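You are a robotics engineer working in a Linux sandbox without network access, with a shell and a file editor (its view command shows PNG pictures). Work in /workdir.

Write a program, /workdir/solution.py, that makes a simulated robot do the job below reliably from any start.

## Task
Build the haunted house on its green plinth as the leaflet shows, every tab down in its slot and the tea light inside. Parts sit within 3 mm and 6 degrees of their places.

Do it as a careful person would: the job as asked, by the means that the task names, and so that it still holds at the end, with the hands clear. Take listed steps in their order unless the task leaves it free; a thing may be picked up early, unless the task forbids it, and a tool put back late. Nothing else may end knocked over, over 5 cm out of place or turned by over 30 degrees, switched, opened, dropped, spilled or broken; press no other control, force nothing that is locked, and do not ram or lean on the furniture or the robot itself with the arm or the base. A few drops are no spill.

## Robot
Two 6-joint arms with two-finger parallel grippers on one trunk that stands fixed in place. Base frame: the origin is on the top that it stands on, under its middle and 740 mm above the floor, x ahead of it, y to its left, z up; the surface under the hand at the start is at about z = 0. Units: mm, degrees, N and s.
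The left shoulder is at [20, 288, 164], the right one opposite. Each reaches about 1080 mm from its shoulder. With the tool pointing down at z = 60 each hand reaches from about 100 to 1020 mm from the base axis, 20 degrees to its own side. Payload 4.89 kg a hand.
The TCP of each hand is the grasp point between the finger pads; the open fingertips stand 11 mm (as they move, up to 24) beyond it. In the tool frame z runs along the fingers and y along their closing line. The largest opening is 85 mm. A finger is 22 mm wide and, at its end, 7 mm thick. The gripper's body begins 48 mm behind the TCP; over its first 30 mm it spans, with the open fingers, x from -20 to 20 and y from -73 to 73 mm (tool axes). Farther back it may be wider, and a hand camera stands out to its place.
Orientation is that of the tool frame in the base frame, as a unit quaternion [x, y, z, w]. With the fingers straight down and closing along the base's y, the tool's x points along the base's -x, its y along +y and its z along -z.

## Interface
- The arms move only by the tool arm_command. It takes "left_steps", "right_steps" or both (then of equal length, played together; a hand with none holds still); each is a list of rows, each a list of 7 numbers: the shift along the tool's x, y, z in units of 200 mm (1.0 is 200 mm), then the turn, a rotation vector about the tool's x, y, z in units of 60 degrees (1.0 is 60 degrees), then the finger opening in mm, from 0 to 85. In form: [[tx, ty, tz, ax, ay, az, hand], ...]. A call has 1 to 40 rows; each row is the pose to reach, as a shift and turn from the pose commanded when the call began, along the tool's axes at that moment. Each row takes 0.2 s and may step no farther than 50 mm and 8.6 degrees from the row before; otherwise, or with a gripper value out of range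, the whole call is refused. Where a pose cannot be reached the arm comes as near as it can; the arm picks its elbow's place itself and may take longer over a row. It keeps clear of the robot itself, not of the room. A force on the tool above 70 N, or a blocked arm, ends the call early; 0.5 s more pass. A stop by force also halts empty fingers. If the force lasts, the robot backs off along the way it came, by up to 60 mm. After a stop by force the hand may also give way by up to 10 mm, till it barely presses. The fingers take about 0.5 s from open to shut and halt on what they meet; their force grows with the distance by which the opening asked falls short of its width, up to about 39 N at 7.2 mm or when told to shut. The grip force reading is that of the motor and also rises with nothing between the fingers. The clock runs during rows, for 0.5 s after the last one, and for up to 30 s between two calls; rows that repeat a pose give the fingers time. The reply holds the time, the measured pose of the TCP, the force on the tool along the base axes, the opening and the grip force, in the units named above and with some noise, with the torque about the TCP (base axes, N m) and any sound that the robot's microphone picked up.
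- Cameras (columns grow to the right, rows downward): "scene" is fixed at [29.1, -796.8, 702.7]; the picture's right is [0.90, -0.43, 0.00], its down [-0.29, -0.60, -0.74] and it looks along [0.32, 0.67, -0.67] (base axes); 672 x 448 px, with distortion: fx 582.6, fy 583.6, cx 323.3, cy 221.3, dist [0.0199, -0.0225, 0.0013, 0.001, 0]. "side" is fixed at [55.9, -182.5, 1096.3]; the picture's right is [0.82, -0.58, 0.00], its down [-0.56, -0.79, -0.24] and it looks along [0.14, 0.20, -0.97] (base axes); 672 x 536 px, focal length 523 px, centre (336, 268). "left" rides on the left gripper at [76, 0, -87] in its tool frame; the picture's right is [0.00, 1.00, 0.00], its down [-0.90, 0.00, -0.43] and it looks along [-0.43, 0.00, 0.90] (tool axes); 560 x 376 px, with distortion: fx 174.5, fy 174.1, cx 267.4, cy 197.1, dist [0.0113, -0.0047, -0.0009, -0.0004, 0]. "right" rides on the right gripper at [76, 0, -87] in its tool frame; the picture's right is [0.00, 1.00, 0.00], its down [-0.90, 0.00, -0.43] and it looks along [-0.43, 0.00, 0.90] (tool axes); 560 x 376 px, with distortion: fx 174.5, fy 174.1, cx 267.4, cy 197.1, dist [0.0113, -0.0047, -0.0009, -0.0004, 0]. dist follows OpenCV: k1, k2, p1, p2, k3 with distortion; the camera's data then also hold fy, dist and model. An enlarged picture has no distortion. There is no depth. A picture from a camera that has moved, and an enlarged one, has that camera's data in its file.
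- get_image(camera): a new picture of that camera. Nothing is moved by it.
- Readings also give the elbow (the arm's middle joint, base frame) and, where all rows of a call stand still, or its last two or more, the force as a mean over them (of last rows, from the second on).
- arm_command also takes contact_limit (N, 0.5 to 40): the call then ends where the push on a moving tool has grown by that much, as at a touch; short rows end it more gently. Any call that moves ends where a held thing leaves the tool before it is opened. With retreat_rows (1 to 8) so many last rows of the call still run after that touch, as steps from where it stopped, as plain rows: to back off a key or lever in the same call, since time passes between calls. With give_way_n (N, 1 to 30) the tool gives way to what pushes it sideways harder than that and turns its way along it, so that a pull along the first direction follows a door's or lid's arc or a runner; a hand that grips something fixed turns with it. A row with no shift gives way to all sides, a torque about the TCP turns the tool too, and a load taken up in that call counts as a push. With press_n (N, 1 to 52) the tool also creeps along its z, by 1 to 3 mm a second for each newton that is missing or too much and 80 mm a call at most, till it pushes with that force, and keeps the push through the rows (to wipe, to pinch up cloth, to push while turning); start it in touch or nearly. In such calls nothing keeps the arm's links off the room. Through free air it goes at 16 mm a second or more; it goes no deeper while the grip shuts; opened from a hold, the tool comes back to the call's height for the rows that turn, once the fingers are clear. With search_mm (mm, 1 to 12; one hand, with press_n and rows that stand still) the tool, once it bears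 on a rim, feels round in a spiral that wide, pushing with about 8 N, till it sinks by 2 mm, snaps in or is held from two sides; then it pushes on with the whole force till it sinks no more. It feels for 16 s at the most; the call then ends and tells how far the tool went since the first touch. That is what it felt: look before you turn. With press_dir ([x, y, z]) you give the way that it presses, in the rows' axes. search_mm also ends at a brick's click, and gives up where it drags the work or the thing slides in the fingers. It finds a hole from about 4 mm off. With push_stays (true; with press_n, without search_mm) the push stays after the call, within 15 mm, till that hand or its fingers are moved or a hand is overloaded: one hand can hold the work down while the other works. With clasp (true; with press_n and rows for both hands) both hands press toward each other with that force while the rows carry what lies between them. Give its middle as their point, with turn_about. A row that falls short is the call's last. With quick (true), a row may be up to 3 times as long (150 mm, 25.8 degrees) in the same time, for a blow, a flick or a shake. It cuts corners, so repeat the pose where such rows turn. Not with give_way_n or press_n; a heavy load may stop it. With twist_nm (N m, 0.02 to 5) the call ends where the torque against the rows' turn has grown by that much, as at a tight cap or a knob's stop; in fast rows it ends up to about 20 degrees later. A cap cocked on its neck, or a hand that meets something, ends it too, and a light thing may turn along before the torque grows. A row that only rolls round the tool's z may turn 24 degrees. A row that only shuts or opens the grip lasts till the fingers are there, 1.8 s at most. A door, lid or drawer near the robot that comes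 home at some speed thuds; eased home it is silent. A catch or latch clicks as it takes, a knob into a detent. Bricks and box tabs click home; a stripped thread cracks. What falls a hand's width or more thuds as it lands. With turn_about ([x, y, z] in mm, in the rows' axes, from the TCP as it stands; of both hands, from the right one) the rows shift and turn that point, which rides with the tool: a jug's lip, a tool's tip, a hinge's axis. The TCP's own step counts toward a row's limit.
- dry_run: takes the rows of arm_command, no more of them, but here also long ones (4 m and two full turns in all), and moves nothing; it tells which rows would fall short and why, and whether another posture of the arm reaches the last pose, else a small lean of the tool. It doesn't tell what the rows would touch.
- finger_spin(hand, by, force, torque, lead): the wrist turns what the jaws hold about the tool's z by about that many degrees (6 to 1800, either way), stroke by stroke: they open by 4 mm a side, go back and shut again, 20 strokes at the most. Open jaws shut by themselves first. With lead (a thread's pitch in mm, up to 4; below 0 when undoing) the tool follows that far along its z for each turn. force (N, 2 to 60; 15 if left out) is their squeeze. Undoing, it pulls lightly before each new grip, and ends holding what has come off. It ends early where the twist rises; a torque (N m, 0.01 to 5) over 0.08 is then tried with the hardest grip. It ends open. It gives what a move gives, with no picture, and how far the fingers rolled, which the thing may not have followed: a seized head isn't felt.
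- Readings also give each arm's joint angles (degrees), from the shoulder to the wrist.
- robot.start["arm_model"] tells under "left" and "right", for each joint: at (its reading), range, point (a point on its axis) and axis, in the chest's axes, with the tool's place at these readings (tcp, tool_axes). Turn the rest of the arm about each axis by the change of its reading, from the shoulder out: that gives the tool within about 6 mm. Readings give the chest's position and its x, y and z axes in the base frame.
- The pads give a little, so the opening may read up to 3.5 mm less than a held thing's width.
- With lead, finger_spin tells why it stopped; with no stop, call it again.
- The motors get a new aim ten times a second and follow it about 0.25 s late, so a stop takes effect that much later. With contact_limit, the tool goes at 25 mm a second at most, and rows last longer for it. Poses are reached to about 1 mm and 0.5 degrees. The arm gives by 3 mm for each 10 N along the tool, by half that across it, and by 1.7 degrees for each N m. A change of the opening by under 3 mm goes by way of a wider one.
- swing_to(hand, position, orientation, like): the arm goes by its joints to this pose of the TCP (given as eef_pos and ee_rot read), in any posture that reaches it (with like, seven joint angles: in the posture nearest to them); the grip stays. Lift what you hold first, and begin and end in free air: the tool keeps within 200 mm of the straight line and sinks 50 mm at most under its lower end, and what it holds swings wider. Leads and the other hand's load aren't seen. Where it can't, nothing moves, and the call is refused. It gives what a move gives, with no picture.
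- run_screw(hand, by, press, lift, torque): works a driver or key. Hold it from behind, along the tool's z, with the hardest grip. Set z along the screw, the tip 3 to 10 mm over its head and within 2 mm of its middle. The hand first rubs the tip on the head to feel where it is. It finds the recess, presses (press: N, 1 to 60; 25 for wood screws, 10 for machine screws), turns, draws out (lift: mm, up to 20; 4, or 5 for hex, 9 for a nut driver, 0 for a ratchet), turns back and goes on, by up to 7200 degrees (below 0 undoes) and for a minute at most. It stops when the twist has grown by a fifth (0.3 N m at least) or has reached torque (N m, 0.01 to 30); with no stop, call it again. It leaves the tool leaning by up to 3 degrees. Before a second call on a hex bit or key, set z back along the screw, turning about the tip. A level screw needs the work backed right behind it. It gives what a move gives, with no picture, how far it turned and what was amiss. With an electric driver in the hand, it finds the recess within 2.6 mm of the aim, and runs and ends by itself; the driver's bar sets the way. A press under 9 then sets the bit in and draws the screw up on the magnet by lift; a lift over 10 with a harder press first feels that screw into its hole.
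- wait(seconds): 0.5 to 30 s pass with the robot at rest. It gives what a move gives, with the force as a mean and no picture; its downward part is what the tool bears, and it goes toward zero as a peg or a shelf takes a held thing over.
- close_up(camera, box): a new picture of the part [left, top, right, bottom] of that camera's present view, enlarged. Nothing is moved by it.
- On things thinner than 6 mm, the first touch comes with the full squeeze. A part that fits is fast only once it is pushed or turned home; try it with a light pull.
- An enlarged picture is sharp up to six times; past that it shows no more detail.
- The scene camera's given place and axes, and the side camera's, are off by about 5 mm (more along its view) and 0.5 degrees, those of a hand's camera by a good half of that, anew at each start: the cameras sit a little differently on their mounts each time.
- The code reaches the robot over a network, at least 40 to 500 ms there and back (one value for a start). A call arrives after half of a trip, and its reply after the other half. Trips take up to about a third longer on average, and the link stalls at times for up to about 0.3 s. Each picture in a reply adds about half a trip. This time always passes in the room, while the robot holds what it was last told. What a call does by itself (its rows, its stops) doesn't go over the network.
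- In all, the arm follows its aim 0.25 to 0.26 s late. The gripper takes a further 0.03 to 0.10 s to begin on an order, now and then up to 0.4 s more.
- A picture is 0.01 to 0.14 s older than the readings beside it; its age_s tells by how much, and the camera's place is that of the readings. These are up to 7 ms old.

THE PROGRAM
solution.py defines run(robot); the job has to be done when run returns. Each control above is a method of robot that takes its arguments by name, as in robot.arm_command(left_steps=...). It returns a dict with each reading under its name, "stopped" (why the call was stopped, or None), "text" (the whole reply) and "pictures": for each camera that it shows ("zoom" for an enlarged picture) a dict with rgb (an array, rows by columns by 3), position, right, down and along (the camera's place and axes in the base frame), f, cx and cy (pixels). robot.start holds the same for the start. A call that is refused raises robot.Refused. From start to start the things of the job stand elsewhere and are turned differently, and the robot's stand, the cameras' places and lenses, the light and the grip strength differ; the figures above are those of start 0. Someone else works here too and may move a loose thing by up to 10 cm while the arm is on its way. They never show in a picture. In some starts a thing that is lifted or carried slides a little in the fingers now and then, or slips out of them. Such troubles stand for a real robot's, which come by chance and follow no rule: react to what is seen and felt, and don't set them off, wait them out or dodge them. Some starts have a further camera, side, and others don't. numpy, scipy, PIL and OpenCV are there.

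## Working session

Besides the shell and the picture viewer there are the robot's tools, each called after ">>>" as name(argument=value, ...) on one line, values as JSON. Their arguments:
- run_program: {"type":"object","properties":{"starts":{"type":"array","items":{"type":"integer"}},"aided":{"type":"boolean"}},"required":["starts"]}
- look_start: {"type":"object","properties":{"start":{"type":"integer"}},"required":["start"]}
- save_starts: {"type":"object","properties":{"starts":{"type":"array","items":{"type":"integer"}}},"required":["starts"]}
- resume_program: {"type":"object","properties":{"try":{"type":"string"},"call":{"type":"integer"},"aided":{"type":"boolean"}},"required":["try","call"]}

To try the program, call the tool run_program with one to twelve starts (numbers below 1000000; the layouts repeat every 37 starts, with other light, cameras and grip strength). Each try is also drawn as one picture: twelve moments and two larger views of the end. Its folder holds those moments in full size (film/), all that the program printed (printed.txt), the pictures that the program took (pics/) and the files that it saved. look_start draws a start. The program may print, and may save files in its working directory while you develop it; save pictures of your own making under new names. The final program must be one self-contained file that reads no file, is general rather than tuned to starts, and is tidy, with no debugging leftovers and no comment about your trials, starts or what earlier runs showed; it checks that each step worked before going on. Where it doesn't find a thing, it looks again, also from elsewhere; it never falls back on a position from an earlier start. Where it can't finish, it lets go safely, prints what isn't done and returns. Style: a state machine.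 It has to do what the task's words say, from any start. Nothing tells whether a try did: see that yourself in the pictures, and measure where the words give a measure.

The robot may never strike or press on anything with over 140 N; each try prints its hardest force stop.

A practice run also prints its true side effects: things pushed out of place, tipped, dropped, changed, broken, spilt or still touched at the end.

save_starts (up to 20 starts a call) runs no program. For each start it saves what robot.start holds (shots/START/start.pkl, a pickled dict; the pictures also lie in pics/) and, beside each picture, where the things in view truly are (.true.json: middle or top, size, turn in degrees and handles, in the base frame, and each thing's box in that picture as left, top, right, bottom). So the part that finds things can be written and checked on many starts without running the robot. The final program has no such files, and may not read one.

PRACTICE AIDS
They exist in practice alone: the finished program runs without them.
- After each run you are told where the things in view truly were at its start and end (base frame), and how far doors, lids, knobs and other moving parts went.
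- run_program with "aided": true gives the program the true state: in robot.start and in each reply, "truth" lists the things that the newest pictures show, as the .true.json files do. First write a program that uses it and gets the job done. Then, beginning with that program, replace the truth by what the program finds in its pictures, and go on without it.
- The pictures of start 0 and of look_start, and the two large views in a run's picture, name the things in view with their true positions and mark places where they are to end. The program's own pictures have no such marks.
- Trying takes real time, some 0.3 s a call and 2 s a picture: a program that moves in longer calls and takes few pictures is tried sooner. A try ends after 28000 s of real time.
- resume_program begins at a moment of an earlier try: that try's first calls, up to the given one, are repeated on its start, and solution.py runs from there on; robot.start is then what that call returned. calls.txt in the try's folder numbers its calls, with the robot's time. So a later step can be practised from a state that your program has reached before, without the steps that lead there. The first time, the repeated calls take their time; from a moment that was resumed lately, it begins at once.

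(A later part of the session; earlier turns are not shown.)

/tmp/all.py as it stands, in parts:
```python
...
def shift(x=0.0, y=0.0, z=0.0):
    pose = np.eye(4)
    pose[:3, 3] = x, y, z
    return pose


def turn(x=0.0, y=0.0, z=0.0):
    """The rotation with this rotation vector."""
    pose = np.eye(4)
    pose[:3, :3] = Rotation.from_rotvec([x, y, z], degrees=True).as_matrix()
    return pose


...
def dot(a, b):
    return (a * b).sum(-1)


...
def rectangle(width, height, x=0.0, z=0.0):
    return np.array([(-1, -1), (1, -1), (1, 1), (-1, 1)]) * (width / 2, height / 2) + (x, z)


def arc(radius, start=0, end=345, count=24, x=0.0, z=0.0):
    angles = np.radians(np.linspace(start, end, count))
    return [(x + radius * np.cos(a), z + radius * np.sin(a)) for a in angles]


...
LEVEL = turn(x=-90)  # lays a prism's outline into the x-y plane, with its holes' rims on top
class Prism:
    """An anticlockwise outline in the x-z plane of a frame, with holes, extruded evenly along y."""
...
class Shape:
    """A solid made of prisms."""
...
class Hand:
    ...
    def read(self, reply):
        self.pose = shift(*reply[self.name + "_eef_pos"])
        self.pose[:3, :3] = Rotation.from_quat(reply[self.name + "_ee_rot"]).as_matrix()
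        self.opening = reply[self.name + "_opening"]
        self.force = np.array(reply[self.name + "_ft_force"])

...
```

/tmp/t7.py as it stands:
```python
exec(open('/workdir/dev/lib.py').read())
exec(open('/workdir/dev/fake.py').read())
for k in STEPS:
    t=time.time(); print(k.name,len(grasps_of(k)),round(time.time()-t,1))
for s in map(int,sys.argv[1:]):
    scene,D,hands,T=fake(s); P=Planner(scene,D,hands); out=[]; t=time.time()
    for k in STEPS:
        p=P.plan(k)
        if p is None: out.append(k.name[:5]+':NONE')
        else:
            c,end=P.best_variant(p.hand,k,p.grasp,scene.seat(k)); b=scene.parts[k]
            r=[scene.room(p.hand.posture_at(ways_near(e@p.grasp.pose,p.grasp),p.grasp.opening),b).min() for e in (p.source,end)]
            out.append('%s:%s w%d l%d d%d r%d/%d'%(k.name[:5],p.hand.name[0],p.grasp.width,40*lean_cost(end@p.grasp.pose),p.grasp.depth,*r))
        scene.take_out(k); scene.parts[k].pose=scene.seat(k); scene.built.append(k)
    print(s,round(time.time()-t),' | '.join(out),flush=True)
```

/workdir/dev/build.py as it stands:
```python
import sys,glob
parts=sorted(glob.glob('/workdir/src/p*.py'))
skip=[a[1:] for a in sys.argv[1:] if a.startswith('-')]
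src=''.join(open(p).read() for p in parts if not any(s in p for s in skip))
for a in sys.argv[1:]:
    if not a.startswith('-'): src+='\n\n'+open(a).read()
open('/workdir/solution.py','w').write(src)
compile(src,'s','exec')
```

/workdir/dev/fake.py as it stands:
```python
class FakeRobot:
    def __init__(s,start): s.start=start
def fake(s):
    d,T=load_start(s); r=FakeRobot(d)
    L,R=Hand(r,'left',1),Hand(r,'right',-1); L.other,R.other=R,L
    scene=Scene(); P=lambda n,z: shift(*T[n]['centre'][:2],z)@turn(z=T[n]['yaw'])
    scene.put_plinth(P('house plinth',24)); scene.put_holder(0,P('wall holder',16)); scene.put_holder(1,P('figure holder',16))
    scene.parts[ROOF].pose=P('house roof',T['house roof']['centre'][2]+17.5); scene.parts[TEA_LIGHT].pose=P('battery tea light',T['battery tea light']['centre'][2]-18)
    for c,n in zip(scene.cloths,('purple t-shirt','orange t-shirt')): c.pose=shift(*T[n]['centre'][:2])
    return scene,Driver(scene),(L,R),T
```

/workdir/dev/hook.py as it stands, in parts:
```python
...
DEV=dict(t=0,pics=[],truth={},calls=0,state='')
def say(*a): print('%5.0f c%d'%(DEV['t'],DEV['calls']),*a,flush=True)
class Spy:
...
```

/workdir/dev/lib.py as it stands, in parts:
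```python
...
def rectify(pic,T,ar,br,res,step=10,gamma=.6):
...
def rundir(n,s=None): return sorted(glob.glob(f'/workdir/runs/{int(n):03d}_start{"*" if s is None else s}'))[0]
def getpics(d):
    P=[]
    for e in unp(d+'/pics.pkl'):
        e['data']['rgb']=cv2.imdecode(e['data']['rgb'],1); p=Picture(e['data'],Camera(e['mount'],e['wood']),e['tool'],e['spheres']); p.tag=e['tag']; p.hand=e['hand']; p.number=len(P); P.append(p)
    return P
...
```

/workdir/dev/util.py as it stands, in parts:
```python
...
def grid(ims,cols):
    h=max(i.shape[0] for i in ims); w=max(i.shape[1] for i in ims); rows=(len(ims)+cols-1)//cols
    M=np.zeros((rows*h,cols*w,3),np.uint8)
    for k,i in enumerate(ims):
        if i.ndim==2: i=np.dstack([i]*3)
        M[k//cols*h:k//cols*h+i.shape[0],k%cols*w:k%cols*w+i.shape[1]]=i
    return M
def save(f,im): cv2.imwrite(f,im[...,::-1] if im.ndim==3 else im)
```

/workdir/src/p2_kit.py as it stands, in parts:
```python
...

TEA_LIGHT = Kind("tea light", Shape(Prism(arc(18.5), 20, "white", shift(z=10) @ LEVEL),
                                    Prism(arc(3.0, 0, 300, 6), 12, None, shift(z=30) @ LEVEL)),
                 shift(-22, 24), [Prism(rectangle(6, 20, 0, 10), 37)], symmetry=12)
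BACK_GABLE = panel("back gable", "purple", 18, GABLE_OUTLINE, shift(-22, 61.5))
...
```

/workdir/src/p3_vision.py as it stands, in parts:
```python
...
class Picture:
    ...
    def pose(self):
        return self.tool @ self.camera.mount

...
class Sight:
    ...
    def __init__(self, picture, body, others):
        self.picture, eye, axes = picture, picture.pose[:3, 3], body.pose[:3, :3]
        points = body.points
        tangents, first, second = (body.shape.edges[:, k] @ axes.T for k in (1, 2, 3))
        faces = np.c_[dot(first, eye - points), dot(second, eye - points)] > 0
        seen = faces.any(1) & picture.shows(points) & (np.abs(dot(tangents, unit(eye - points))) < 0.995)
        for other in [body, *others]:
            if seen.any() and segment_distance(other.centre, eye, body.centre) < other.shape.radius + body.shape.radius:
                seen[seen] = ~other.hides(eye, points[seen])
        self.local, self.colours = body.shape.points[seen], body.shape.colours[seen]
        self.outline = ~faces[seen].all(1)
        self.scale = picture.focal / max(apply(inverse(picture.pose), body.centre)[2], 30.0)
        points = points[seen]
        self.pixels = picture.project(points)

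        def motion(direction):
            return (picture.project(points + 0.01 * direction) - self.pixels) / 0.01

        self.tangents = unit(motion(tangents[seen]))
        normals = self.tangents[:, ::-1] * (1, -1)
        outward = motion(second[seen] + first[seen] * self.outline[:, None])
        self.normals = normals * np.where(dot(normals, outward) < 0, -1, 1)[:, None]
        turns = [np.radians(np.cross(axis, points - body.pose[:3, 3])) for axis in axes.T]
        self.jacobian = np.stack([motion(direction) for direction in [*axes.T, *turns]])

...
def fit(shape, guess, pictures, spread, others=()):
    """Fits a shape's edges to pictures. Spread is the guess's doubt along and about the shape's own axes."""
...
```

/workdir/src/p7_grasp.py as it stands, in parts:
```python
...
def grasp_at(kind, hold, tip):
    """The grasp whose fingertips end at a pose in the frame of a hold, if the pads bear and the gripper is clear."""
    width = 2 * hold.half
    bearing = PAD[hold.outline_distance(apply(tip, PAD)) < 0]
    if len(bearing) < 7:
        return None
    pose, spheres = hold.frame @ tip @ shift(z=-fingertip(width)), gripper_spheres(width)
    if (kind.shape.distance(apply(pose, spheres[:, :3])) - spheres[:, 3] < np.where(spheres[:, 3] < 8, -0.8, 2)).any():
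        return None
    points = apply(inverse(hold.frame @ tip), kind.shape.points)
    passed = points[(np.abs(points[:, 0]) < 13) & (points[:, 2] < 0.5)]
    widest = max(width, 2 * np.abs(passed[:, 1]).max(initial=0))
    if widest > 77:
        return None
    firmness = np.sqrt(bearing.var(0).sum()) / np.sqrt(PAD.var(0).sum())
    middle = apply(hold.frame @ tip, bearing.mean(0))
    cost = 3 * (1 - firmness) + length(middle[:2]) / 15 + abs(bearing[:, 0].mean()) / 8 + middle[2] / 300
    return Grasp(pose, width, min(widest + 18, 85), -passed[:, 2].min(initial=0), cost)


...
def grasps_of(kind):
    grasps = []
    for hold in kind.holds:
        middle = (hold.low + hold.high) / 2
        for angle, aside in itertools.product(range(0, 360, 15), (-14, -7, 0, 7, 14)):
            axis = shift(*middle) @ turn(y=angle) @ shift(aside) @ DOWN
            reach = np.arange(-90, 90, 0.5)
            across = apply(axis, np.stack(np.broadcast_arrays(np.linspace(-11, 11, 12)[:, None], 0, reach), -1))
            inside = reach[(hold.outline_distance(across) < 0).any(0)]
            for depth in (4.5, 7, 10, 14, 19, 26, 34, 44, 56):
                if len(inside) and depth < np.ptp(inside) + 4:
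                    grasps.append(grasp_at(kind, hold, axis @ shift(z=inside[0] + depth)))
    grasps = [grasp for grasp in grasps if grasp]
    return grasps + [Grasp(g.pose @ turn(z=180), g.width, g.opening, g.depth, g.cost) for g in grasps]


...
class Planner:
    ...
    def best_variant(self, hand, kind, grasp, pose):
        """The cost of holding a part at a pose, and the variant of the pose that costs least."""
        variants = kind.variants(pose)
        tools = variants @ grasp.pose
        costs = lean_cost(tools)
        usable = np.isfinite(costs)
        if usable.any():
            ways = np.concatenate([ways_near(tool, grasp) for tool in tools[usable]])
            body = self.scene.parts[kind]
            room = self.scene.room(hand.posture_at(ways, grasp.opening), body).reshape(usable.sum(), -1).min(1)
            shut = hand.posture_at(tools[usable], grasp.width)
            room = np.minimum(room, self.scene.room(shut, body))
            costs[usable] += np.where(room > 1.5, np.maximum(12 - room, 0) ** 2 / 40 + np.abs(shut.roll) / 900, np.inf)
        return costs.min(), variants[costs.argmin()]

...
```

View /tmp/a.png

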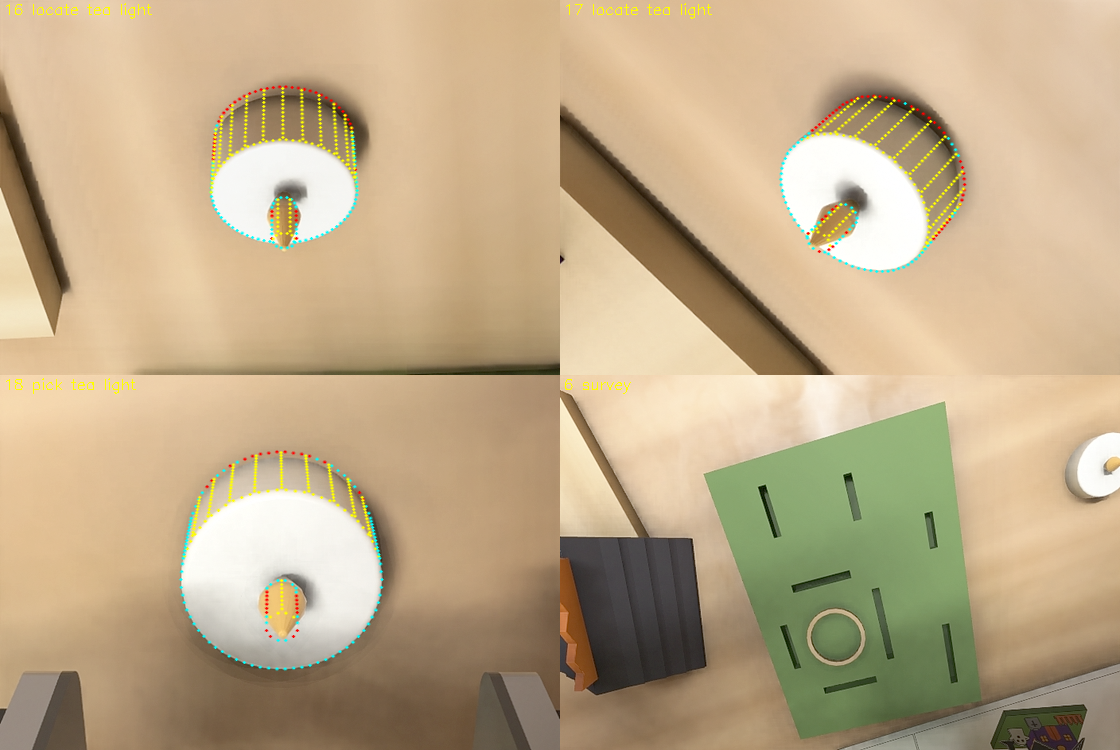

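```bash
cd /workdir && python3 - <<'E'
def sub(f,a,b):
    s=open(f).read(); assert s.count(a)==1,(f,a,s.count(a)); open(f,'w').write(s.replace(a,b))
sub('src/p3_vision.py','''        for other in [body, *others]:
            if seen.any()''','''        seen &= ~faces.all(1) | (dot(first, second) < 0.9)
        for other in [body, *others]:
            if seen.any()''')
f='src/p7_grasp.py'
sub(f,'cost = 3 * (1 - firmness) +','cost = -2 * np.log(firmness) +')
sub(f,'(4.5, 7, 10, 14, 19, 26, 34, 44, 56)','(4.5, 6.5, 8.5, 11, 14, 19, 26, 34, 44, 56)')
sub(f,'np.maximum(12 - room, 0) ** 2 / 40','np.maximum(8 - room, 0) ** 2 / 40')
E
cat > /tmp/t8.py <<'E'
exec(open('/workdir/dev/lib.py').read())
P=getpics(rundir(14,0))
for h in (16,17,18):
  for r in (18,18.5,19):
    sh=Shape(Prism(arc(r), h, "white", shift(z=h/2) @ LEVEL))
    m=fit(sh,shift(372.7,139.2,0),P[16:19],np.array([2,2,2,1,1,0])); print(h,r,m.pose[:3,3],round(m.support,2))
T=shift(372.7,139.2,-.5)
ims=[]
for p in P[16:18]:
    e=p.pose[:3,3]-T[:3,3]; ims.append(rectify(p,T@turn(z=np.degrees(np.arctan2(e[1],e[0]))+90),(-25,25),(-8,42),.125,5))
save('/tmp/a.png',grid(ims,2))
E
python3 /tmp/t8.py
```

```text
16 18 [372.57 138.88   1.59] 0.75
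16 18.5 [372.46 139.06   0.94] 0.82
16 19 [372.39 138.93   0.41] 0.72
17 18 [372.56 138.85   0.58] 0.79
17 18.5 [372.47 139.06  -0.05] 0.83
17 19 [372.39 138.91  -0.53] 0.69
18 18 [372.57 138.79  -0.43] 0.82
18 18.5 [372.46 139.06  -1.03] 0.82
18 19 [372.4  138.97  -1.55] 0.62
```

View /tmp/a.png

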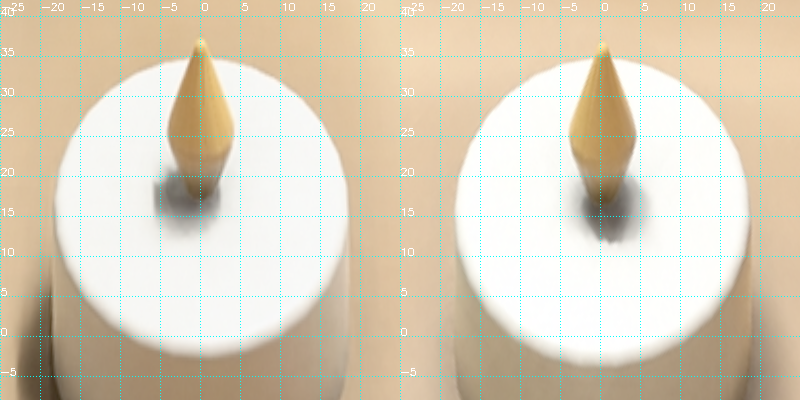

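```bash
cd /workdir && python3 - <<'E'
def sub(f,a,b):
    s=open(f).read(); assert s.count(a)==1,(f,a,s.count(a)); open(f,'w').write(s.replace(a,b))
f='src/p2_kit.py'
sub(f,'Prism(arc(18.5), 20, "white", shift(z=10) @ LEVEL)','Prism(arc(18.5), 17, "white", shift(z=8.5) @ LEVEL)')
sub(f,'Prism(arc(3.0, 0, 300, 6), 12, None, shift(z=30) @ LEVEL)','Prism(arc(3.3, 0, 315, 8), 10, None, shift(z=26) @ LEVEL)')
sub(f,'rectangle(6, 20, 0, 10)','rectangle(6, 17, 0, 8.5)')
E
python3 dev/build.py dev/hook.py; python3 /tmp/t7.py 0 | tail -1
```

```text
0 10 tea l:l w37 l0 d21 r11/9 | back :l w5 l0 d45 r30/40 | left :l w5 l0 d34 r10/14 | right:l w5 l15 d34 r3/19 | door :l w5 l0 d45 r40/26 | roof:r w5 l0 d20 r40/27 | ghost:r w5 l0 d34 r16/13 | tree:r w5 l0 d34 r26/21 | fence:r w60 l15 d25 r11/11 | grave:r w34 l15 d35 r9/9
```

>>> run_program(starts=[0,1,2,4])

```text
start 0: the program ran to its end; ended at 334 s after 157 calls; force stops 0; side effects: none; picture: runs/015_start0/film.png
truly, at the start (base frame, mm): house plinth middle [400.0, -45.0, 15.0], turned 174.0 degrees; back gable middle [296.0, 342.0, 67.0], turned -95.0 degrees; side wall middle [222.0, 348.0, 44.0], turned -95.0 degrees; door gable middle [285.0, 222.0, 67.0], turned -95.0 degrees; bare tree middle [310.0, -365.0, 54.0], turned -90.0 degrees; ghost figure middle [310.0, -448.0, 41.0], turned -90.0 degrees; gravestone middle [236.0, -450.0, 32.0], turned -90.0 degrees; picket fence middle [236.0, -368.0, 27.0], turned -90.0 degrees; side wall middle [212.0, 229.0, 44.0], turned -95.0 degrees; battery tea light middle [373.0, 139.0, 18.0], turned 59.0 degrees; house roof middle [342.0, -221.0, 48.0], turned -114.0 degrees; purple t-shirt middle [482.0, -455.0, 36.0], its own corners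 (two of the hem, then the upper outer ends) [[483.0, -375.0, 2.0], [493.0, -447.0, 2.0], [390.0, -502.0, 1.0], [565.0, -400.0, 1.0]], the middle of its top edge [469.0, -537.0, 5.0], 19% lying open; haunted house leaflet middle [625.0, -40.0, 133.0], turned -90.0 degrees; orange t-shirt middle [478.0, 375.0, 36.0], its own corners (two of the hem, then the upper outer ends) [[477.0, 296.0, 2.0], [467.0, 368.0, 2.0], [570.0, 422.0, 1.0], [395.0, 320.0, 1.0]], the middle of its top edge [491.0, 457.0, 5.0], 20% lying open; figure holder middle [273.0, -330.0, 8.0], turned -90.0 degrees; wall holder middle [250.0, 245.0, 8.0], turned -95.0 degrees
truly, at the end (base frame, mm): house plinth middle [400.0, -45.0, 15.0], turned 174.0 degrees; back gable middle [416.0, -108.0, 75.0], turned 173.0 degrees; side wall middle [328.0, 127.0, 12.0], turned -95.0 degrees; door gable middle [285.0, 222.0, 67.0], turned -95.0 degrees; bare tree middle [310.0, -365.0, 54.0], turned -90.0 degrees; ghost figure middle [310.0, -448.0, 41.0], turned -90.0 degrees; gravestone middle [236.0, -450.0, 32.0], turned -90.0 degrees; picket fence middle [236.0, -368.0, 27.0], turned -90.0 degrees; side wall middle [462.0, -76.0, 52.0], turned -96.0 degrees; battery tea light middle [419.0, -71.0, 42.0], turned 60.0 degrees; house roof middle [342.0, -221.0, 48.0], turned -114.0 degrees; haunted house leaflet middle [625.0, -40.0, 133.0], turned -90.0 degrees; figure holder middle [273.0, -330.0, 8.0], turned -90.0 degrees; purple t-shirt middle [482.0, -455.0, 36.0], its own corners (two of the hem, then the upper outer ends) [[483.0, -375.0, 2.0], [493.0, -447.0, 2.0], [390.0, -502.0, 1.0], [565.0, -400.0, 1.0]], the middle of its top edge [469.0, -537.0, 5.0], 19% lying open; wall holder middle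 [250.0, 245.0, 8.0], turned -95.0 degrees
] yaw 84.2 tilt 179.8 d [-0.28 -0.01  0.01 -0.    0.02 -0.08] 0.1s
  268 c125     fit plinth [39] sup 0.91 n160 at [400.  -45.3  23.7] yaw 174.0 tilt 0.0 d [ 0.2  -0.29  0.07 -0.    0.   -0.19] 0.1s
  268 c125     fit plinth [40] sup 0.97 n200 at [400.7 -45.1  23.8] yaw 174.2 tilt 0.0 d [-0.64 -0.3   0.17 -0.    0.    0.24] 0.1s
  268 c125     fit left side wall [39, 40] sup 0.99 n205 at [461.8 -70.4  96.5] yaw 84.1 tilt 179.7 d [-0.39  0.14  0.52 -0.16  0.11  0.  ] 0.1s
  268 c125 SEAT LEFT SIDE WALL
  270 c126      {} off [ 0.04 -0.18 14.39  0.25 -0.05  0.21] F [ 0.6  0.7 -1. ] open 4.8
  271 c127      {} off [-0.03 -0.67 14.88 -0.09  0.09 -0.2 ] F [-1.1 -0.2 -0.9] open 4.8
  272 c128      {} off [-0.04 -0.58 15.68 -0.09  0.09 -0.2 ] F [0.  0.2 0.5] open 4.8
  274 c129      {} off [ 0.06  0.34 14.78 -0.09  0.09 -0.2 ] F [-0.3  0.2 -0.7] open 4.8
  275 c130      {} off [ 0.26  0.36 15.68 -0.09  0.09  0.29] F [0.1 1.1 0.2] open 4.8
  276 c131      {} off [-0.26  0.51 15.88 -0.09  0.09  0.29] F [-0.1  0.7 -0.7] open 4.8
  277 c132      {} off [-0.43  0.29 14.88 -0.09  0.09 -0.2 ] F [-0.4 -0.1  0.2] open 4.8
  278 c133      {} off [-0.34  0.4  15.78 -0.09  0.09 -0.2 ] F [ 0.2 -0.1 -1. ] open 4.8
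  281 c134      {'press_n': 4} off [ 0.18  0.15  5.78 -0.09  0.09 -0.2 ] F [ 0.8  0.  -0.8] open 4.8
  283 c135      {'press_n': 9} off [ 0.46  0.47 -0.21  0.16  0.02 -0.2 ] F [-0.1  0.7  8. ] open 4.8
  283 c135 RELEASE LEFT SIDE WALL
  287 c137 CHECK LEFT SIDE WALL
  287 c139     fit left side wall [41, 42] sup 0.99 n221 at [461.7 -75.9  24. ] yaw -96.3 tilt 0.1 d [-0.05  0.04  0.31  0.04 -0.05 -0.24] 0.1s
  287 c139 NEXT_STEP LEFT SIDE WALL
  287 c139 LOCATE RIGHT SIDE WALL
  295 c143     fit right side wall [43, 44] sup 0.98 n202 at [221.7 348.1  16.2] yaw -95.0 tilt 0.2 d [-0.14 -0.64 -0.07 -0.18  0.11  0.08] 0.2s
  295 c143 PICK RIGHT SIDE WALL
  295 c143   plan left w5 o23 d34 tcp [-1.89  0.   61.58] along [ 0.26  0.   -0.97] 3.8s
  308 c146     fit right side wall [45] sup 0.99 n118 at [221.9 348.3  15.9] yaw 85.0 tilt 0.2 d [ 0.21 -0.12 -0.26 -0.26 -0.06  0.05] 0.0s
  322 c154 CARRY RIGHT SIDE WALL
  334 c157       ! arm_command {} stopped in row 18 (left hand): the held thing left the tool; the commanded pose is now the measured one 
  334 c157   SETBACK it slipped out of the fingers
  334 c157 RECOVER RIGHT SIDE WALL
  334 c157 STOP RIGHT SIDE WALL
Not done: right side wall, door gable, roof, ghost, tree, fence, gravestone (it slipped out of the fingers).

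start 1: the program ran to its end; ended at 480 s after 246 calls; force stops 0; side effects: hs ghost is still touched; picture: runs/015_start1/film.png
truly, at the start (base frame, mm): house plinth middle [325.0, 10.0, 15.0], turned -2.0 degrees; back gable middle [296.0, 394.0, 67.0], turned -85.0 degrees; side wall middle [223.0, 387.0, 44.0], turned -85.0 degrees; door gable middle [308.0, 274.0, 67.0], turned -85.0 degrees; bare tree middle [308.0, -316.0, 54.0], turned -91.0 degrees; ghost figure middle [306.0, -399.0, 41.0], turned -91.0 degrees; gravestone middle [232.0, -400.0, 32.0], turned -91.0 degrees; picket fence middle [234.0, -318.0, 27.0], turned -91.0 degrees; side wall middle [234.0, 267.0, 44.0], turned -85.0 degrees; battery tea light middle [156.0, 117.0, 18.0], turned 177.0 degrees; house roof middle [307.0, -196.0, 48.0], turned 166.0 degrees; purple t-shirt middle [482.0, -405.0, 36.0], its own corners (two of the hem, then the upper outer ends) [[482.0, -325.0, 2.0], [493.0, -398.0, 2.0], [390.0, -452.0, 1.0], [565.0, -350.0, 1.0]], the middle of its top edge [469.0, -487.0, 5.0], 19% lying open; haunted house leaflet middle [601.0, -35.0, 133.0], turned -96.0 degrees; figure holder middle [272.0, -281.0, 8.0], turned -91.0 degrees; orange t-shirt middle [478.0, 425.0, 36.0], its own corners (two of the hem, then the upper outer ends) [[478.0, 345.0, 2.0], [467.0, 418.0, 2.0], [570.0, 472.0, 1.0], [395.0, 370.0, 1.0]], the middle of its top edge [491.0, 507.0, 5.0], 20% lying open; wall holder middle [269.0, 290.0, 8.0], turned -85.0 degrees
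truly, at the end (base frame, mm): house plinth middle [325.0, 10.0, 15.0], turned -2.0 degrees; back gable middle [305.0, 72.0, 75.0], turned 178.0 degrees; side wall middle [347.0, 33.0, 52.0], turned -92.0 degrees; door gable middle [303.0, -3.0, 75.0], turned -2.0 degrees; bare tree middle [308.0, -316.0, 54.0], turned -91.0 degrees; ghost figure middle [395.0, -6.0, 226.0], turned 178.0 degrees; gravestone middle [232.0, -399.0, 32.0], turned -91.0 degrees; picket fence middle [234.0, -317.0, 27.0], turned -91.0 degrees; side wall middle [262.0, 36.0, 52.0], turned -91.0 degrees; battery tea light middle [305.0, 34.0, 42.0], turned -174.0 degrees; house roof middle [304.0, 34.0, 123.0], turned 178.0 degrees; wall holder middle [269.0, 290.0, 8.0], turned -84.0 degrees; haunted house leaflet middle [601.0, -35.0, 133.0], turned -96.0 degrees; orange t-shirt middle [478.0, 425.0, 36.0], its own corners (two of the hem, then the upper outer ends) [[478.0, 345.0, 2.0], [467.0, 418.0, 2.0], [570.0, 472.0, 1.0], [395.0, 370.0, 1.0]], the middle of its top edge [491.0, 507.0, 5.0], 20% lying open; figure holder middle [271.0, -280.0, 8.0], turned -91.0 degrees
t roof [60] sup 0.97 n238 at [ 309.6 -196.1   62.9] yaw 166.5 tilt 7.9 d [-0.49 -0.45 -0.11  0.   -0.01  0.02] 0.1s
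  413 c210 CARRY ROOF
  421 c213 LOWER ROOF
  421 c215     fit plinth [61] sup 0.97 n63 at [325.3   9.9  24.6] yaw -1.5 tilt 0.0 d [-0.64 -0.03 -0.15 -0.    0.    0.05] 0.1s
  421 c215     fit plinth [62] sup 0.84 n144 at [324.9  10.1  24.4] yaw -1.6 tilt 0.0 d [-0.46  0.25 -0.2   0.    0.   -0.09] 0.1s
  421 c215     fit roof [61, 62] sup 0.80 n368 at [304.6  33.9 240.8] yaw -91.8 tilt 179.6 d [ 0.42 -0.25 -1.17 -0.16  0.16  0.17] 0.3s
  426 c218     fit plinth [63] sup 0.97 n66 at [325.2  10.1  24.5] yaw -1.5 tilt 0.0 d [-0.1   0.2  -0.07  0.    0.   -0.02] 0.1s
  426 c218     fit plinth [64] sup 0.88 n105 at [325.5   8.5  23.4] yaw -1.7 tilt 0.0 d [ 0.27 -1.53 -1.12  0.   -0.   -0.17] 0.1s
  426 c218     fit roof [63, 64] sup 0.80 n363 at [302.4  35.9 173.9] yaw -90.8 tilt 179.6 d [-0.8   0.17  0.58  0.17  0.02 -0.37] 0.2s
  426 c218 SEAT ROOF
  428 c219      {} off [ 0.59 -0.66  7.84  0.01  0.19  0.1 ] F [ 0.6 -1.3 -0.6] open 4.9
  429 c220      {} off [-0.33 -0.09  7.44  0.01  0.19  0.1 ] F [ 0.7 -0.3  0. ] open 4.9
  432 c221      {'press_n': 4} off [-0.19 -0.35 -0.96  0.09  0.11 -0.06] F [0.1 0.2 4.7] open 4.9
  432 c221 RELEASE ROOF
  435 c223 CHECK ROOF
  435 c225     fit roof [65, 66] sup 0.89 n460 at [304.   34.2 138.7] yaw 178.3 tilt 0.2 d [-0.11  0.52 -0.9  -0.09 -0.14 -0.16] 0.3s
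  435 c225 NEXT_STEP ROOF
  435 c225 LOCATE GHOST
  443 c229     fit ghost [67, 68] sup 0.63 n185 at [ 303.9 -400.4   16.4] yaw -89.0 tilt 2.5 d [ 0.48 -0.56  1.32 -2.44  0.4   2.52] 0.2s
  443 c229 PICK GHOST
  443 c229   plan right w5 o23 d34 tcp [-0.    0.   52.91] along [ 0.  0. -1.] 0.7s
  452 c232     fit ghost [69] sup 0.81 n94 at [ 304.6 -400.7   16.3] yaw 87.7 tilt 1.7 d [-0.25 -0.7   0.   -0.76 -0.02 -3.27] 0.0s
  464 c240 CARRY GHOST
  480 c244 LOWER GHOST
  480 c246     fit plinth [70] sup 0.93 n177 at [325.2  10.2  24.4] yaw -1.5 tilt 0.0 d [-0.03  0.15 -0.17  0.    0.   -0.02] 0.1s
  480 c246     fit plinth [71] sup 0.80 n94 at [325.4  10.7  24. ] yaw -1.7 tilt 0.0 d [ 0.22  0.43 -0.39  0.    0.   -0.12] 0.0s
  480 c246     fit ghost [70, 71] sup 0.48 n168 at [393.8  -5.4 236.6] yaw -1.3 tilt 178.4 d [ 0.6  -0.17  5.56 -0.23 -1.64 -0.51] 0.1s
  480 c246   SETBACK it does not sit in the fingers as it should
  480 c246 RECOVER GHOST
  480 c246 STOP GHOST
Not done: ghost, tree, fence, gravestone (it does not sit in the fingers as it should).

start 2: the program ran to its end; ended at 469 s after 254 calls; force stops 0; side effects: hs ghost is still touched; picture: runs/015_start2/film.png
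truly, at the start (base frame, mm): house plinth middle [202.0, -9.0, 15.0], turned 172.0 degrees; back gable middle [307.0, 398.0, 67.0], turned -89.0 degrees; side wall middle [233.0, 397.0, 44.0], turned -89.0 degrees; door gable middle [309.0, 278.0, 67.0], turned -89.0 degrees; bare tree middle [304.0, -315.0, 54.0], turned -92.0 degrees; ghost figure middle [300.0, -397.0, 41.0], turned -92.0 degrees; gravestone middle [226.0, -396.0, 32.0], turned -92.0 degrees; picket fence middle [230.0, -314.0, 27.0], turned -92.0 degrees; side wall middle [235.0, 277.0, 44.0], turned -89.0 degrees; battery tea light middle [406.0, -30.0, 18.0], turned 36.0 degrees; house roof middle [272.0, -193.0, 56.0], turned -92.0 degrees; haunted house leaflet middle [588.0, -1.0, 133.0], turned -96.0 degrees; purple t-shirt middle [482.0, -405.0, 36.0], its own corners (two of the hem, then the upper outer ends) [[482.0, -325.0, 2.0], [493.0, -398.0, 2.0], [390.0, -452.0, 1.0], [565.0, -350.0, 1.0]], the middle of its top edge [469.0, -487.0, 5.0], 19% lying open; orange t-shirt middle [478.0, 425.0, 36.0], its own corners (two of the hem, then the upper outer ends) [[478.0, 345.0, 2.0], [467.0, 418.0, 2.0], [570.0, 472.0, 1.0], [395.0, 370.0, 1.0]], the middle of its top edge [491.0, 507.0, 5.0], 20% lying open; figure holder middle [268.0, -278.0, 8.0], turned -92.0 degrees
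truly, at the end (base frame, mm): house plinth middle [202.0, -9.0, 15.0], turned 172.0 degrees; back gable middle [216.0, -73.0, 75.0], turned 172.0 degrees; side wall middle [179.0, -30.0, 52.0], turned 82.0 degrees; door gable middle [226.0, 1.0, 75.0], turned -8.0 degrees; bare tree middle [304.0, -314.0, 54.0], turned -92.0 degrees; ghost figure middle [138.0, 14.0, 224.0], turned -8.0 degrees; gravestone middle [227.0, -396.0, 32.0], turned -92.0 degrees; picket fence middle [230.0, -314.0, 27.0], turned -92.0 degrees; side wall middle [263.0, -42.0, 52.0], turned -98.0 degrees; battery tea light middle [222.0, -36.0, 42.0], turned 52.0 degrees; house roof middle [221.0, -35.0, 123.0], turned -8.0 degrees; wall holder middle [271.0, 297.0, 8.0], turned -89.0 degrees; haunted house leaflet middle [588.0, -1.0, 133.0], turned -96.0 degrees; figure holder middle [268.0, -278.0, 8.0], turned -92.0 degrees; orange t-shirt middle [478.0, 425.0, 36.0], its own corners (two of the hem, then the upper outer ends) [[478.0, 345.0, 2.0], [467.0, 418.0, 2.0], [570.0, 472.0, 1.0], [395.0, 370.0, 1.0]], the middle of its top edge [491.0, 507.0, 5.0], 20% lying open
sup 0.96 n121 at [202.6  -9.   23.9] yaw 172.2 tilt 0.0 d [ 0.5  -0.42  0.02  0.    0.   -0.09] 0.1s
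  416 c222     fit plinth [65] sup 0.98 n121 at [202.7  -9.4  24. ] yaw 172.1 tilt 0.0 d [-0.15  0.43  0.09  0.   -0.   -0.11] 0.1s
  416 c222     fit roof [64, 65] sup 0.90 n280 at [221.5 -36.2 239.3] yaw -97.5 tilt 179.6 d [ 0.1  -0.07 -0.92 -0.05 -0.22 -0.04] 0.2s
  420 c225     fit plinth [66] sup 0.92 n137 at [202.8  -8.9  23.8] yaw 172.2 tilt 0.0 d [-0.17 -0.1  -0.1  -0.    0.    0.02] 0.1s
  420 c225     fit plinth [67] sup 0.97 n118 at [203.   -8.8  24.1] yaw 172.2 tilt 0.0 d [-0.24 -0.11  0.29 -0.    0.   -0.03] 0.1s
  420 c225     fit roof [66, 67] sup 0.93 n309 at [221.2 -35.1 175. ] yaw -97.5 tilt 179.7 d [-0.06  0.06  0.24  0.04  0.07 -0.07] 0.2s
  420 c225 SEAT ROOF
  422 c226      {} off [0.25 0.87 6.51 0.12 0.02 0.34] F [ 0.5 -0.4  0.4] open 4.8
  423 c227      {} off [ 0.32  1.08  7.41  0.12  0.02 -0.23] F [ 0.3  0.1 -1.2] open 4.8
  424 c228      {} off [-0.36  0.65  8.81  0.03  0.09 -0.23] F [-0.3 -0.2 -1.1] open 4.8
  425 c229      {} off [ 0.22 -0.35  7.51  0.12  0.02 -0.23] F [ 0.2  0.  -1.2] open 4.8
  428 c230      {'press_n': 4} off [ 0.32 -1.12 -0.69 -0.04  0.01 -0.23] F [-0.8 -0.3  4.6] open 4.8
  428 c230 RELEASE ROOF
  431 c232 CHECK ROOF
  431 c234     fit roof [68, 69] sup 0.89 n443 at [221.3 -34.4 138.4] yaw 172.0 tilt 0.1 d [ 0.18 -1.24 -0.42  0.08 -0.06 -0.24] 0.3s
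  431 c234 NEXT_STEP ROOF
  431 c234 LOCATE GHOST
  439 c238     fit ghost [70, 71] sup 0.75 n194 at [ 300.1 -397.4   15.7] yaw -91.5 tilt 0.9 d [-1.96  6.12  2.31 -0.48 -0.79  1.4 ] 0.2s
  439 c238 PICK GHOST
  439 c238   plan right w5 o23 d34 tcp [-0.    0.   52.91] along [ 0.  0. -1.] 0.7s
  448 c241     fit ghost [72] sup 0.90 n86 at [ 299.9 -397.9   15.7] yaw -92.4 tilt 0.9 d [ 0.53 -0.2   0.03  0.07  0.04 -0.91] 0.1s
  460 c249 CARRY GHOST
  469 c252 LOWER GHOST
  469 c254     fit plinth [73] sup 0.96 n176 at [202.8  -9.4  23.9] yaw 172.2 tilt 0.0 d [-0.12  0.51  0.08 -0.    0.   -0.05] 0.1s
  469 c254     fit plinth [74] sup 0.79 n203 at [202.2  -9.   24.1] yaw 172.1 tilt 0.0 d [ 0.7  -0.29  0.18  0.   -0.   -0.07] 0.1s
  469 c254     fit ghost [73, 74] sup 0.37 n91 at [148.4  12.1 238.6] yaw 171.9 tilt 156.6 d [-10.02  -0.31   2.52  -0.66 -23.4    0.35] 0.1s
  469 c254   SETBACK it does not sit in the fingers as it should
  469 c254 RECOVER GHOST
  469 c254 STOP GHOST
Not done: ghost, tree, fence, gravestone (it does not sit in the fingers as it should).

start 4: the program ran to its end; ended at 674 s after 380 calls; force stops 0; side effects: none; picture: runs/015_start4/film.png
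truly, at the start (base frame, mm): house plinth middle [279.0, -32.0, 15.0], turned -97.0 degrees; back gable middle [310.0, 350.0, 67.0], turned -90.0 degrees; side wall middle [236.0, 350.0, 44.0], turned -90.0 degrees; door gable middle [310.0, 230.0, 67.0], turned -90.0 degrees; bare tree middle [310.0, -366.0, 54.0], turned -92.0 degrees; ghost figure middle [307.0, -449.0, 41.0], turned -92.0 degrees; gravestone middle [233.0, -448.0, 32.0], turned -92.0 degrees; picket fence middle [236.0, -366.0, 27.0], turned -92.0 degrees; side wall middle [236.0, 230.0, 44.0], turned -90.0 degrees; battery tea light middle [371.0, 222.0, 18.0], turned -34.0 degrees; house roof middle [404.0, -259.0, 48.0], turned 166.0 degrees; haunted house leaflet middle [619.0, -49.0, 133.0], turned -92.0 degrees; orange t-shirt middle [478.0, 375.0, 36.0], its own corners (two of the hem, then the upper outer ends) [[477.0, 296.0, 2.0], [467.0, 368.0, 2.0], [570.0, 422.0, 1.0], [395.0, 320.0, 1.0]], the middle of its top edge [491.0, 457.0, 5.0], 20% lying open; wall holder middle [273.0, 250.0, 8.0], turned -90.0 degrees
truly, at the end (base frame, mm): house plinth middle [279.0, -32.0, 15.0], turned -97.0 degrees; back gable middle [343.0, -18.0, 75.0], turned 83.0 degrees; side wall middle [300.0, -56.0, 52.0], turned 173.0 degrees; door gable middle [268.0, -9.0, 75.0], turned -97.0 degrees; bare tree middle [315.0, -110.0, 62.0], turned 84.0 degrees; ghost figure middle [259.0, -98.0, 49.0], turned 83.0 degrees; gravestone middle [215.0, -60.0, 40.0], turned 83.0 degrees; picket fence middle [226.0, 32.0, 35.0], turned 83.0 degrees; side wall middle [310.0, 29.0, 52.0], turned -7.0 degrees; battery tea light middle [306.0, -14.0, 42.0], turned -84.0 degrees; house roof middle [306.0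, -14.0, 123.0], turned 83.0 degrees; wall holder middle [272.0, 250.0, 8.0], turned -90.0 degrees; figure holder middle [274.0, -330.0, 8.0], turned -92.0 degrees; haunted house leaflet middle [619.0, -49.0, 133.0], turned -92.0 degrees; orange t-shirt middle [478.0, 375.0, 36.0], its own corners (two of the hem, then the upper outer ends) [[477.0, 296.0, 2.0], [467.0, 368.0, 2.0], [570.0, 422.0, 1.0], [395.0, 320.0, 1.0]], the middle of its top edge [491.0, 457.0, 5.0], 20% lying open
truly, parts that move: flat kit box right side turns from 90 (shut) to 0 (open) degrees: 0 at the start, 0 to 0 on the way, 0 at the end; flat kit box right back ear turns from 90 (shut) to 0 (open) degrees: 0 at the start, 0 to 0 on the way, 0 at the end
  608 c344     fit fence [95, 96] sup 0.98 n362 at [226.2  32.1  24.2] yaw 83.5 tilt 0.4 d [-0.18 -0.05 -0.02 -0.48 -0.07  0.29] 0.3s
  608 c344 NEXT_STEP FENCE
  608 c344 LOCATE GRAVESTONE
  620 c349     fit gravestone [97, 98] sup 0.90 n176 at [ 231.7 -447.7   16.3] yaw -92.3 tilt 0.5 d [ 0.2  -0.77 -0.09 -0.43 -0.3   0.3 ] 0.2s
  620 c349 PICK GRAVESTONE
  620 c349   plan right w34 o52 d35 tcp [ 0.    4.76 32.25] along [-0.   -0.26 -0.97] 4.7s
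  630 c352     fit gravestone [99] sup 0.97 n80 at [ 233.3 -447.9   15.8] yaw -92.3 tilt 0.6 d [ 0.14  1.59 -0.5   0.96  0.05  0.01] 0.1s
  642 c360 CARRY GRAVESTONE
  652 c363 LOWER GRAVESTONE
  652 c365     fit plinth [100] sup 0.99 n88 at [278.3 -32.3  24.3] yaw -96.8 tilt 0.0 d [-0.08 -0.6   0.05  0.    0.   -0.04] 0.1s
  652 c365     fit plinth [101] sup 0.91 n96 at [278.7 -32.5  24.4] yaw -96.9 tilt 0.0 d [ 0.17  0.43  0.09  0.    0.   -0.01] 0.1s
  652 c365     fit gravestone [100, 101] sup 0.71 n159 at [214.7 -61.8 217.5] yaw -6.7 tilt 168.6 d [ 0.21 -0.11  3.73 -0.48 -3.7   0.03] 0.1s
  659 c368     fit plinth [102] sup 0.93 n46 at [278.6 -32.4  24.3] yaw -96.9 tilt 0.0 d [ 0.1   0.33  0.05  0.   -0.   -0.04] 0.1s
  659 c368     fit plinth [103] sup 0.94 n74 at [278.7 -32.4  24.5] yaw -96.9 tilt 0.0 d [-0.03  0.09  0.19 -0.    0.   -0.03] 0.1s
  659 c368     fit gravestone [102, 103] sup 0.67 n160 at [210.9 -59.3  76.3] yaw -7.0 tilt 161.0 d [-0.17 -0.19  0.27 -0.75  0.12  0.35] 0.1s
  659 c368 SEAT GRAVESTONE
  661 c369      {} off [-0.27  0.57 15.   -0.19  0.15  0.13] F [-0.4 -0.1 -0.3] open 34.1
  662 c370      {} off [-0.27  0.57 15.1  -0.19  0.15  0.13] F [0.3 0.2 0.3] open 34.1
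  663 c371      {} off [ 0.05 -0.4  16.11 -0.19  0.15  0.13] F [-0.2  0.2 -0.6] open 34.1
  664 c372      {} off [ 0.16 -0.49 15.01 -0.19  0.15  0.13] F [-0.2 -0.6  0.2] open 34.1
  665 c373      {} off [ 0.56 -0.24 15.39 -0.08  0.19 -0.34] F [0.1 0.1 0.6] open 34.1
  666 c374      {} off [ 0.45 -0.15 16.29 -0.08  0.19 -0.34] F [ 0.3 -0.1  0.2] open 34.1
  668 c375      {'press_n': 4} off [-0.36  0.76  5.99 -0.08  0.31 -0.36] F [-2.2  0.   1.3] open 34.1
  670 c376      {'press_n': 9} off [-0.07  0.87 -3.63  0.15  0.21 -0.34] F [-3.9 -0.2  1.5] open 34.1
  670 c376 RELEASE GRAVESTONE
  674 c378 CHECK GRAVESTONE
  674 c380     fit gravestone [104, 105] sup 0.91 n177 at [214.8 -60.4  24.9] yaw 83.2 tilt 1.4 d [-0.43  0.07  0.53  0.1   1.35  0.08] 0.2s
  674 c380 NEXT_STEP GRAVESTONE
  674 c380 STOP 
The haunted house is built.
```

```bash
cd /workdir && sed -i "s/^def say(\*a): print('%5.0f c%d'%(DEV\['t'\],DEV\['calls'\]),\*a,flush=True)/def say(*a):\n    with open('log.txt','a') as f: print('%5.0f c%d'%(DEV['t'],DEV['calls']),*a,file=f)/" dev/hook.py && for s in 0 1 2 4; do echo == $s; grep -B1 -h "press_n" runs/015_start$s/printed.txt | grep -v "^--" | cut -c12-140 | grep -v "'press_n': 9}" | paste - - | sed 's/  */ /g' | cut -c1-200; done; grep -h " ! " runs/015_start*/printed.txt | cut -c1-250 | head
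```

```text
== 0
 {} off [-0.02 0.07 7.8 0.03 0.07 -0. ] F [ 1. -1.1 0.5] open 35.9	 {'press_n': 4} off [-0.69 -0.03 -0.2 0.03 0.07 -0. ] F [0.1 0.3 2.8] open 35.9
 {} off [-0.68 0.07 16.1 -0.22 -0.03 0.11] F [ 0.5 -0.1 0.3] open 5.3	 {'press_n': 4} off [-0.08 0.44 4.5 -0.1 -0.14 -0.24] F [-0.4 0.5 -0.6] open 5.3
 {} off [-0.34 0.4 15.78 -0.09 0.09 -0.2 ] F [ 0.2 -0.1 -1. ] open 4.8	 {'press_n': 4} off [ 0.18 0.15 5.78 -0.09 0.09 -0.2 ] F [ 0.8 0. -0.8] open 4.8
== 1
 {} off [ 0.41 -0.04 8.39 0.07 -0. -0. ] F [-0.6 0. 0.3] open 35.9	 {'press_n': 4} off [ 0.65 -0.08 0.19 -0.04 -0.03 -0.11] F [-0.9 1.2 5.9] open 35.9
 {} off [ 0.53 -0.07 15.65 -0.05 0.06 0.12] F [ 0.5 -0.8 0. ] open 5.2	 {'press_n': 4} off [-0.07 0.22 5.25 -0.05 0.06 0.12] F [ 0. -1. -1.1] open 5.2
 {} off [-0.68 -0.11 15.72 0.09 0.05 0.12] F [-0.2 -0.2 1.1] open 4.9	 {'press_n': 4} off [-0.27 -0.4 5.62 -0.07 0.04 0.12] F [-0.1 0.2 0.2] open 4.9
 {} off [-0. -0.34 14.84 0.07 0.04 0.11] F [ 0.4 -0.3 -0.1] open 4.8	 {'press_n': 4} off [-0.42 -0.15 9.86 0.07 0.2 0.11] F [-1.2 1.3 3.5] open 4.8
 {} off [-0.46 0.11 15.89 0.02 0.02 -0.12] F [ 0.5 -0.2 -0.7] open 4.9	 {'press_n': 4} off [-0.16 0.1 5.19 -0.09 0.02 -0.12] F [ 0.4 -0.8 -0.5] open 4.9
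 {} off [-0.33 -0.09 7.44 0.01 0.19 0.1 ] F [ 0.7 -0.3 0. ] open 4.9	 {'press_n': 4} off [-0.19 -0.35 -0.96 0.09 0.11 -0.06] F [0.1 0.2 4.7] open 4.9
== 2
 {} off [-0.08 0.19 7.59 0.19 0.03 0. ] F [-0.2 0.3 -1. ] open 36.0	 {'press_n': 4} off [-0.34 0.32 -0.11 0.24 0.14 0. ] F [-1.3 -0.9 5.2] open 36.0
 {} off [-0.3 -0.02 14.5 0.26 -0.01 -0.21] F [-0.5 -0.2 -1. ] open 5.5	 {'press_n': 4} off [-0.23 0.19 3.6 0.26 -0.01 -0.09] F [ 0.8 -1. -0.4] open 5.5
 {} off [-0.42 0.29 16.26 -0.03 -0.04 0.18] F [0.2 0.3 0.2] open 4.8	 {'press_n': 4} off [-0.43 -0.42 6.16 -0.2 -0.06 0.18] F [-1.5 0. 0.2] open 4.8
 {} off [ 0.3 0. 15.62 0.29 -0.01 -0.08] F [-0.4 0. -0.1] open 4.9	 {'press_n': 4} off [ 0.06 0.27 6.02 0.29 -0.01 -0.08] F [-0.1 0. 0.6] open 4.9
 {} off [-0.12 -0.51 15.2 -0.27 -0.08 -0.29] F [0.6 0.6 0.2] open 4.7	 {'press_n': 4} off [ 0.14 -0.06 6.3 -0.16 -0.07 -0.29] F [ 0.1 0.1 -0.2] open 4.7
 {} off [ 0.22 -0.35 7.51 0.12 0.02 -0.23] F [ 0.2 0. -1.2] open 4.8	 {'press_n': 4} off [ 0.32 -1.12 -0.69 -0.04 0.01 -0.23] F [-0.8 -0.3 4.6] open 4.8
== 4
 {} off [ 0.32 0.06 7.78 0.02 -0.34 -0. ] F [-0.4 0.8 -0.5] open 35.6	 {'press_n': 4} off [ 0.6 -0.02 -0.32 0.2 -0.15 -0.11] F [-1.2 0.9 5.2] open 35.6
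 {} off [-0.07 0.44 15.49 0.1 0.14 0.25] F [0.4 0.9 0.2] open 4.8	 {'press_n': 4} off [-0.06 0.35 4.19 0.1 0.14 0.25] F [ 0.3 -0.3 -1.3] open 4.8
 {} off [ 0.28 0.13 15.29 0.28 0.02 -0.01] F [-0.2 0.7 -0.3] open 5.1	 {'press_n': 4} off [-0.12 0.19 3.69 0.28 0.02 -0.01] F [ 0.7 -0.3 -0.7] open 5.1
 {} off [ 0.09 0.11 15.79 -0.06 -0.01 -0.07] F [ 0.2 -0.1 -0.2] open 4.6	 {'press_n': 4} off [ 0.17 0.33 5.19 -0.05 -0.01 -0.19] F [0.2 1. 0.7] open 4.6
 {} off [-0.23 0.13 14.57 -0. 0.02 0.05] F [0. 0.6 0.3] open 5.0	 {'press_n': 4} off [-0.43 0.13 3.78 -0.01 0.18 0.05] F [ 0. 0.1 -0.4] open 5.0
 {} off [-0.07 -0.3 8.08 -0.18 0.01 0.26] F [ 0.6 0. -0.1] open 4.8	 {'press_n': 4} off [-0.14 -0.56 -0.72 -0.07 0.01 0.26] F [-0.4 -1.6 4.5] open 4.8
 {} off [-0.51 0.12 16.21 0.11 0.19 -0.12] F [ 0.3 0.2 -0.3] open 4.5	 {'press_n': 4} off [-0.48 -0.09 8.01 0.11 0.19 -0.12] F [ 0.1 0.9 -0.8] open 4.5
 {} off [ 0.7 -0.11 17.02 -0.07 -0.21 -0.01] F [-0.7 0.4 -0.7] open 4.9	 {'press_n': 4} off [ 0.27 -0.02 6.72 0. -0.12 -0.09] F [0.1 0.2 0.1] open 4.9
 {} off [-0.75 0.38 16.46 0.06 -0.12 0.19] F [ 0.9 -0.6 0.1] open 60.0	 {'press_n': 4} off [-0.1 -0.05 6.26 0.06 -0.12 0.19] F [-0.7 0.5 -0.2] open 60.0
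 {} off [ 0.45 -0.15 16.29 -0.08 0.19 -0.34] F [ 0.3 -0.1 0.2] open 34.1	 {'press_n': 4} off [-0.36 0.76 5.99 -0.08 0.31 -0.36] F [-2.2 0. 1.3] open 34.1
  334 c157       ! arm_command {} stopped in row 18 (left hand): the held thing left the tool; the commanded pose is now the measured one 
```

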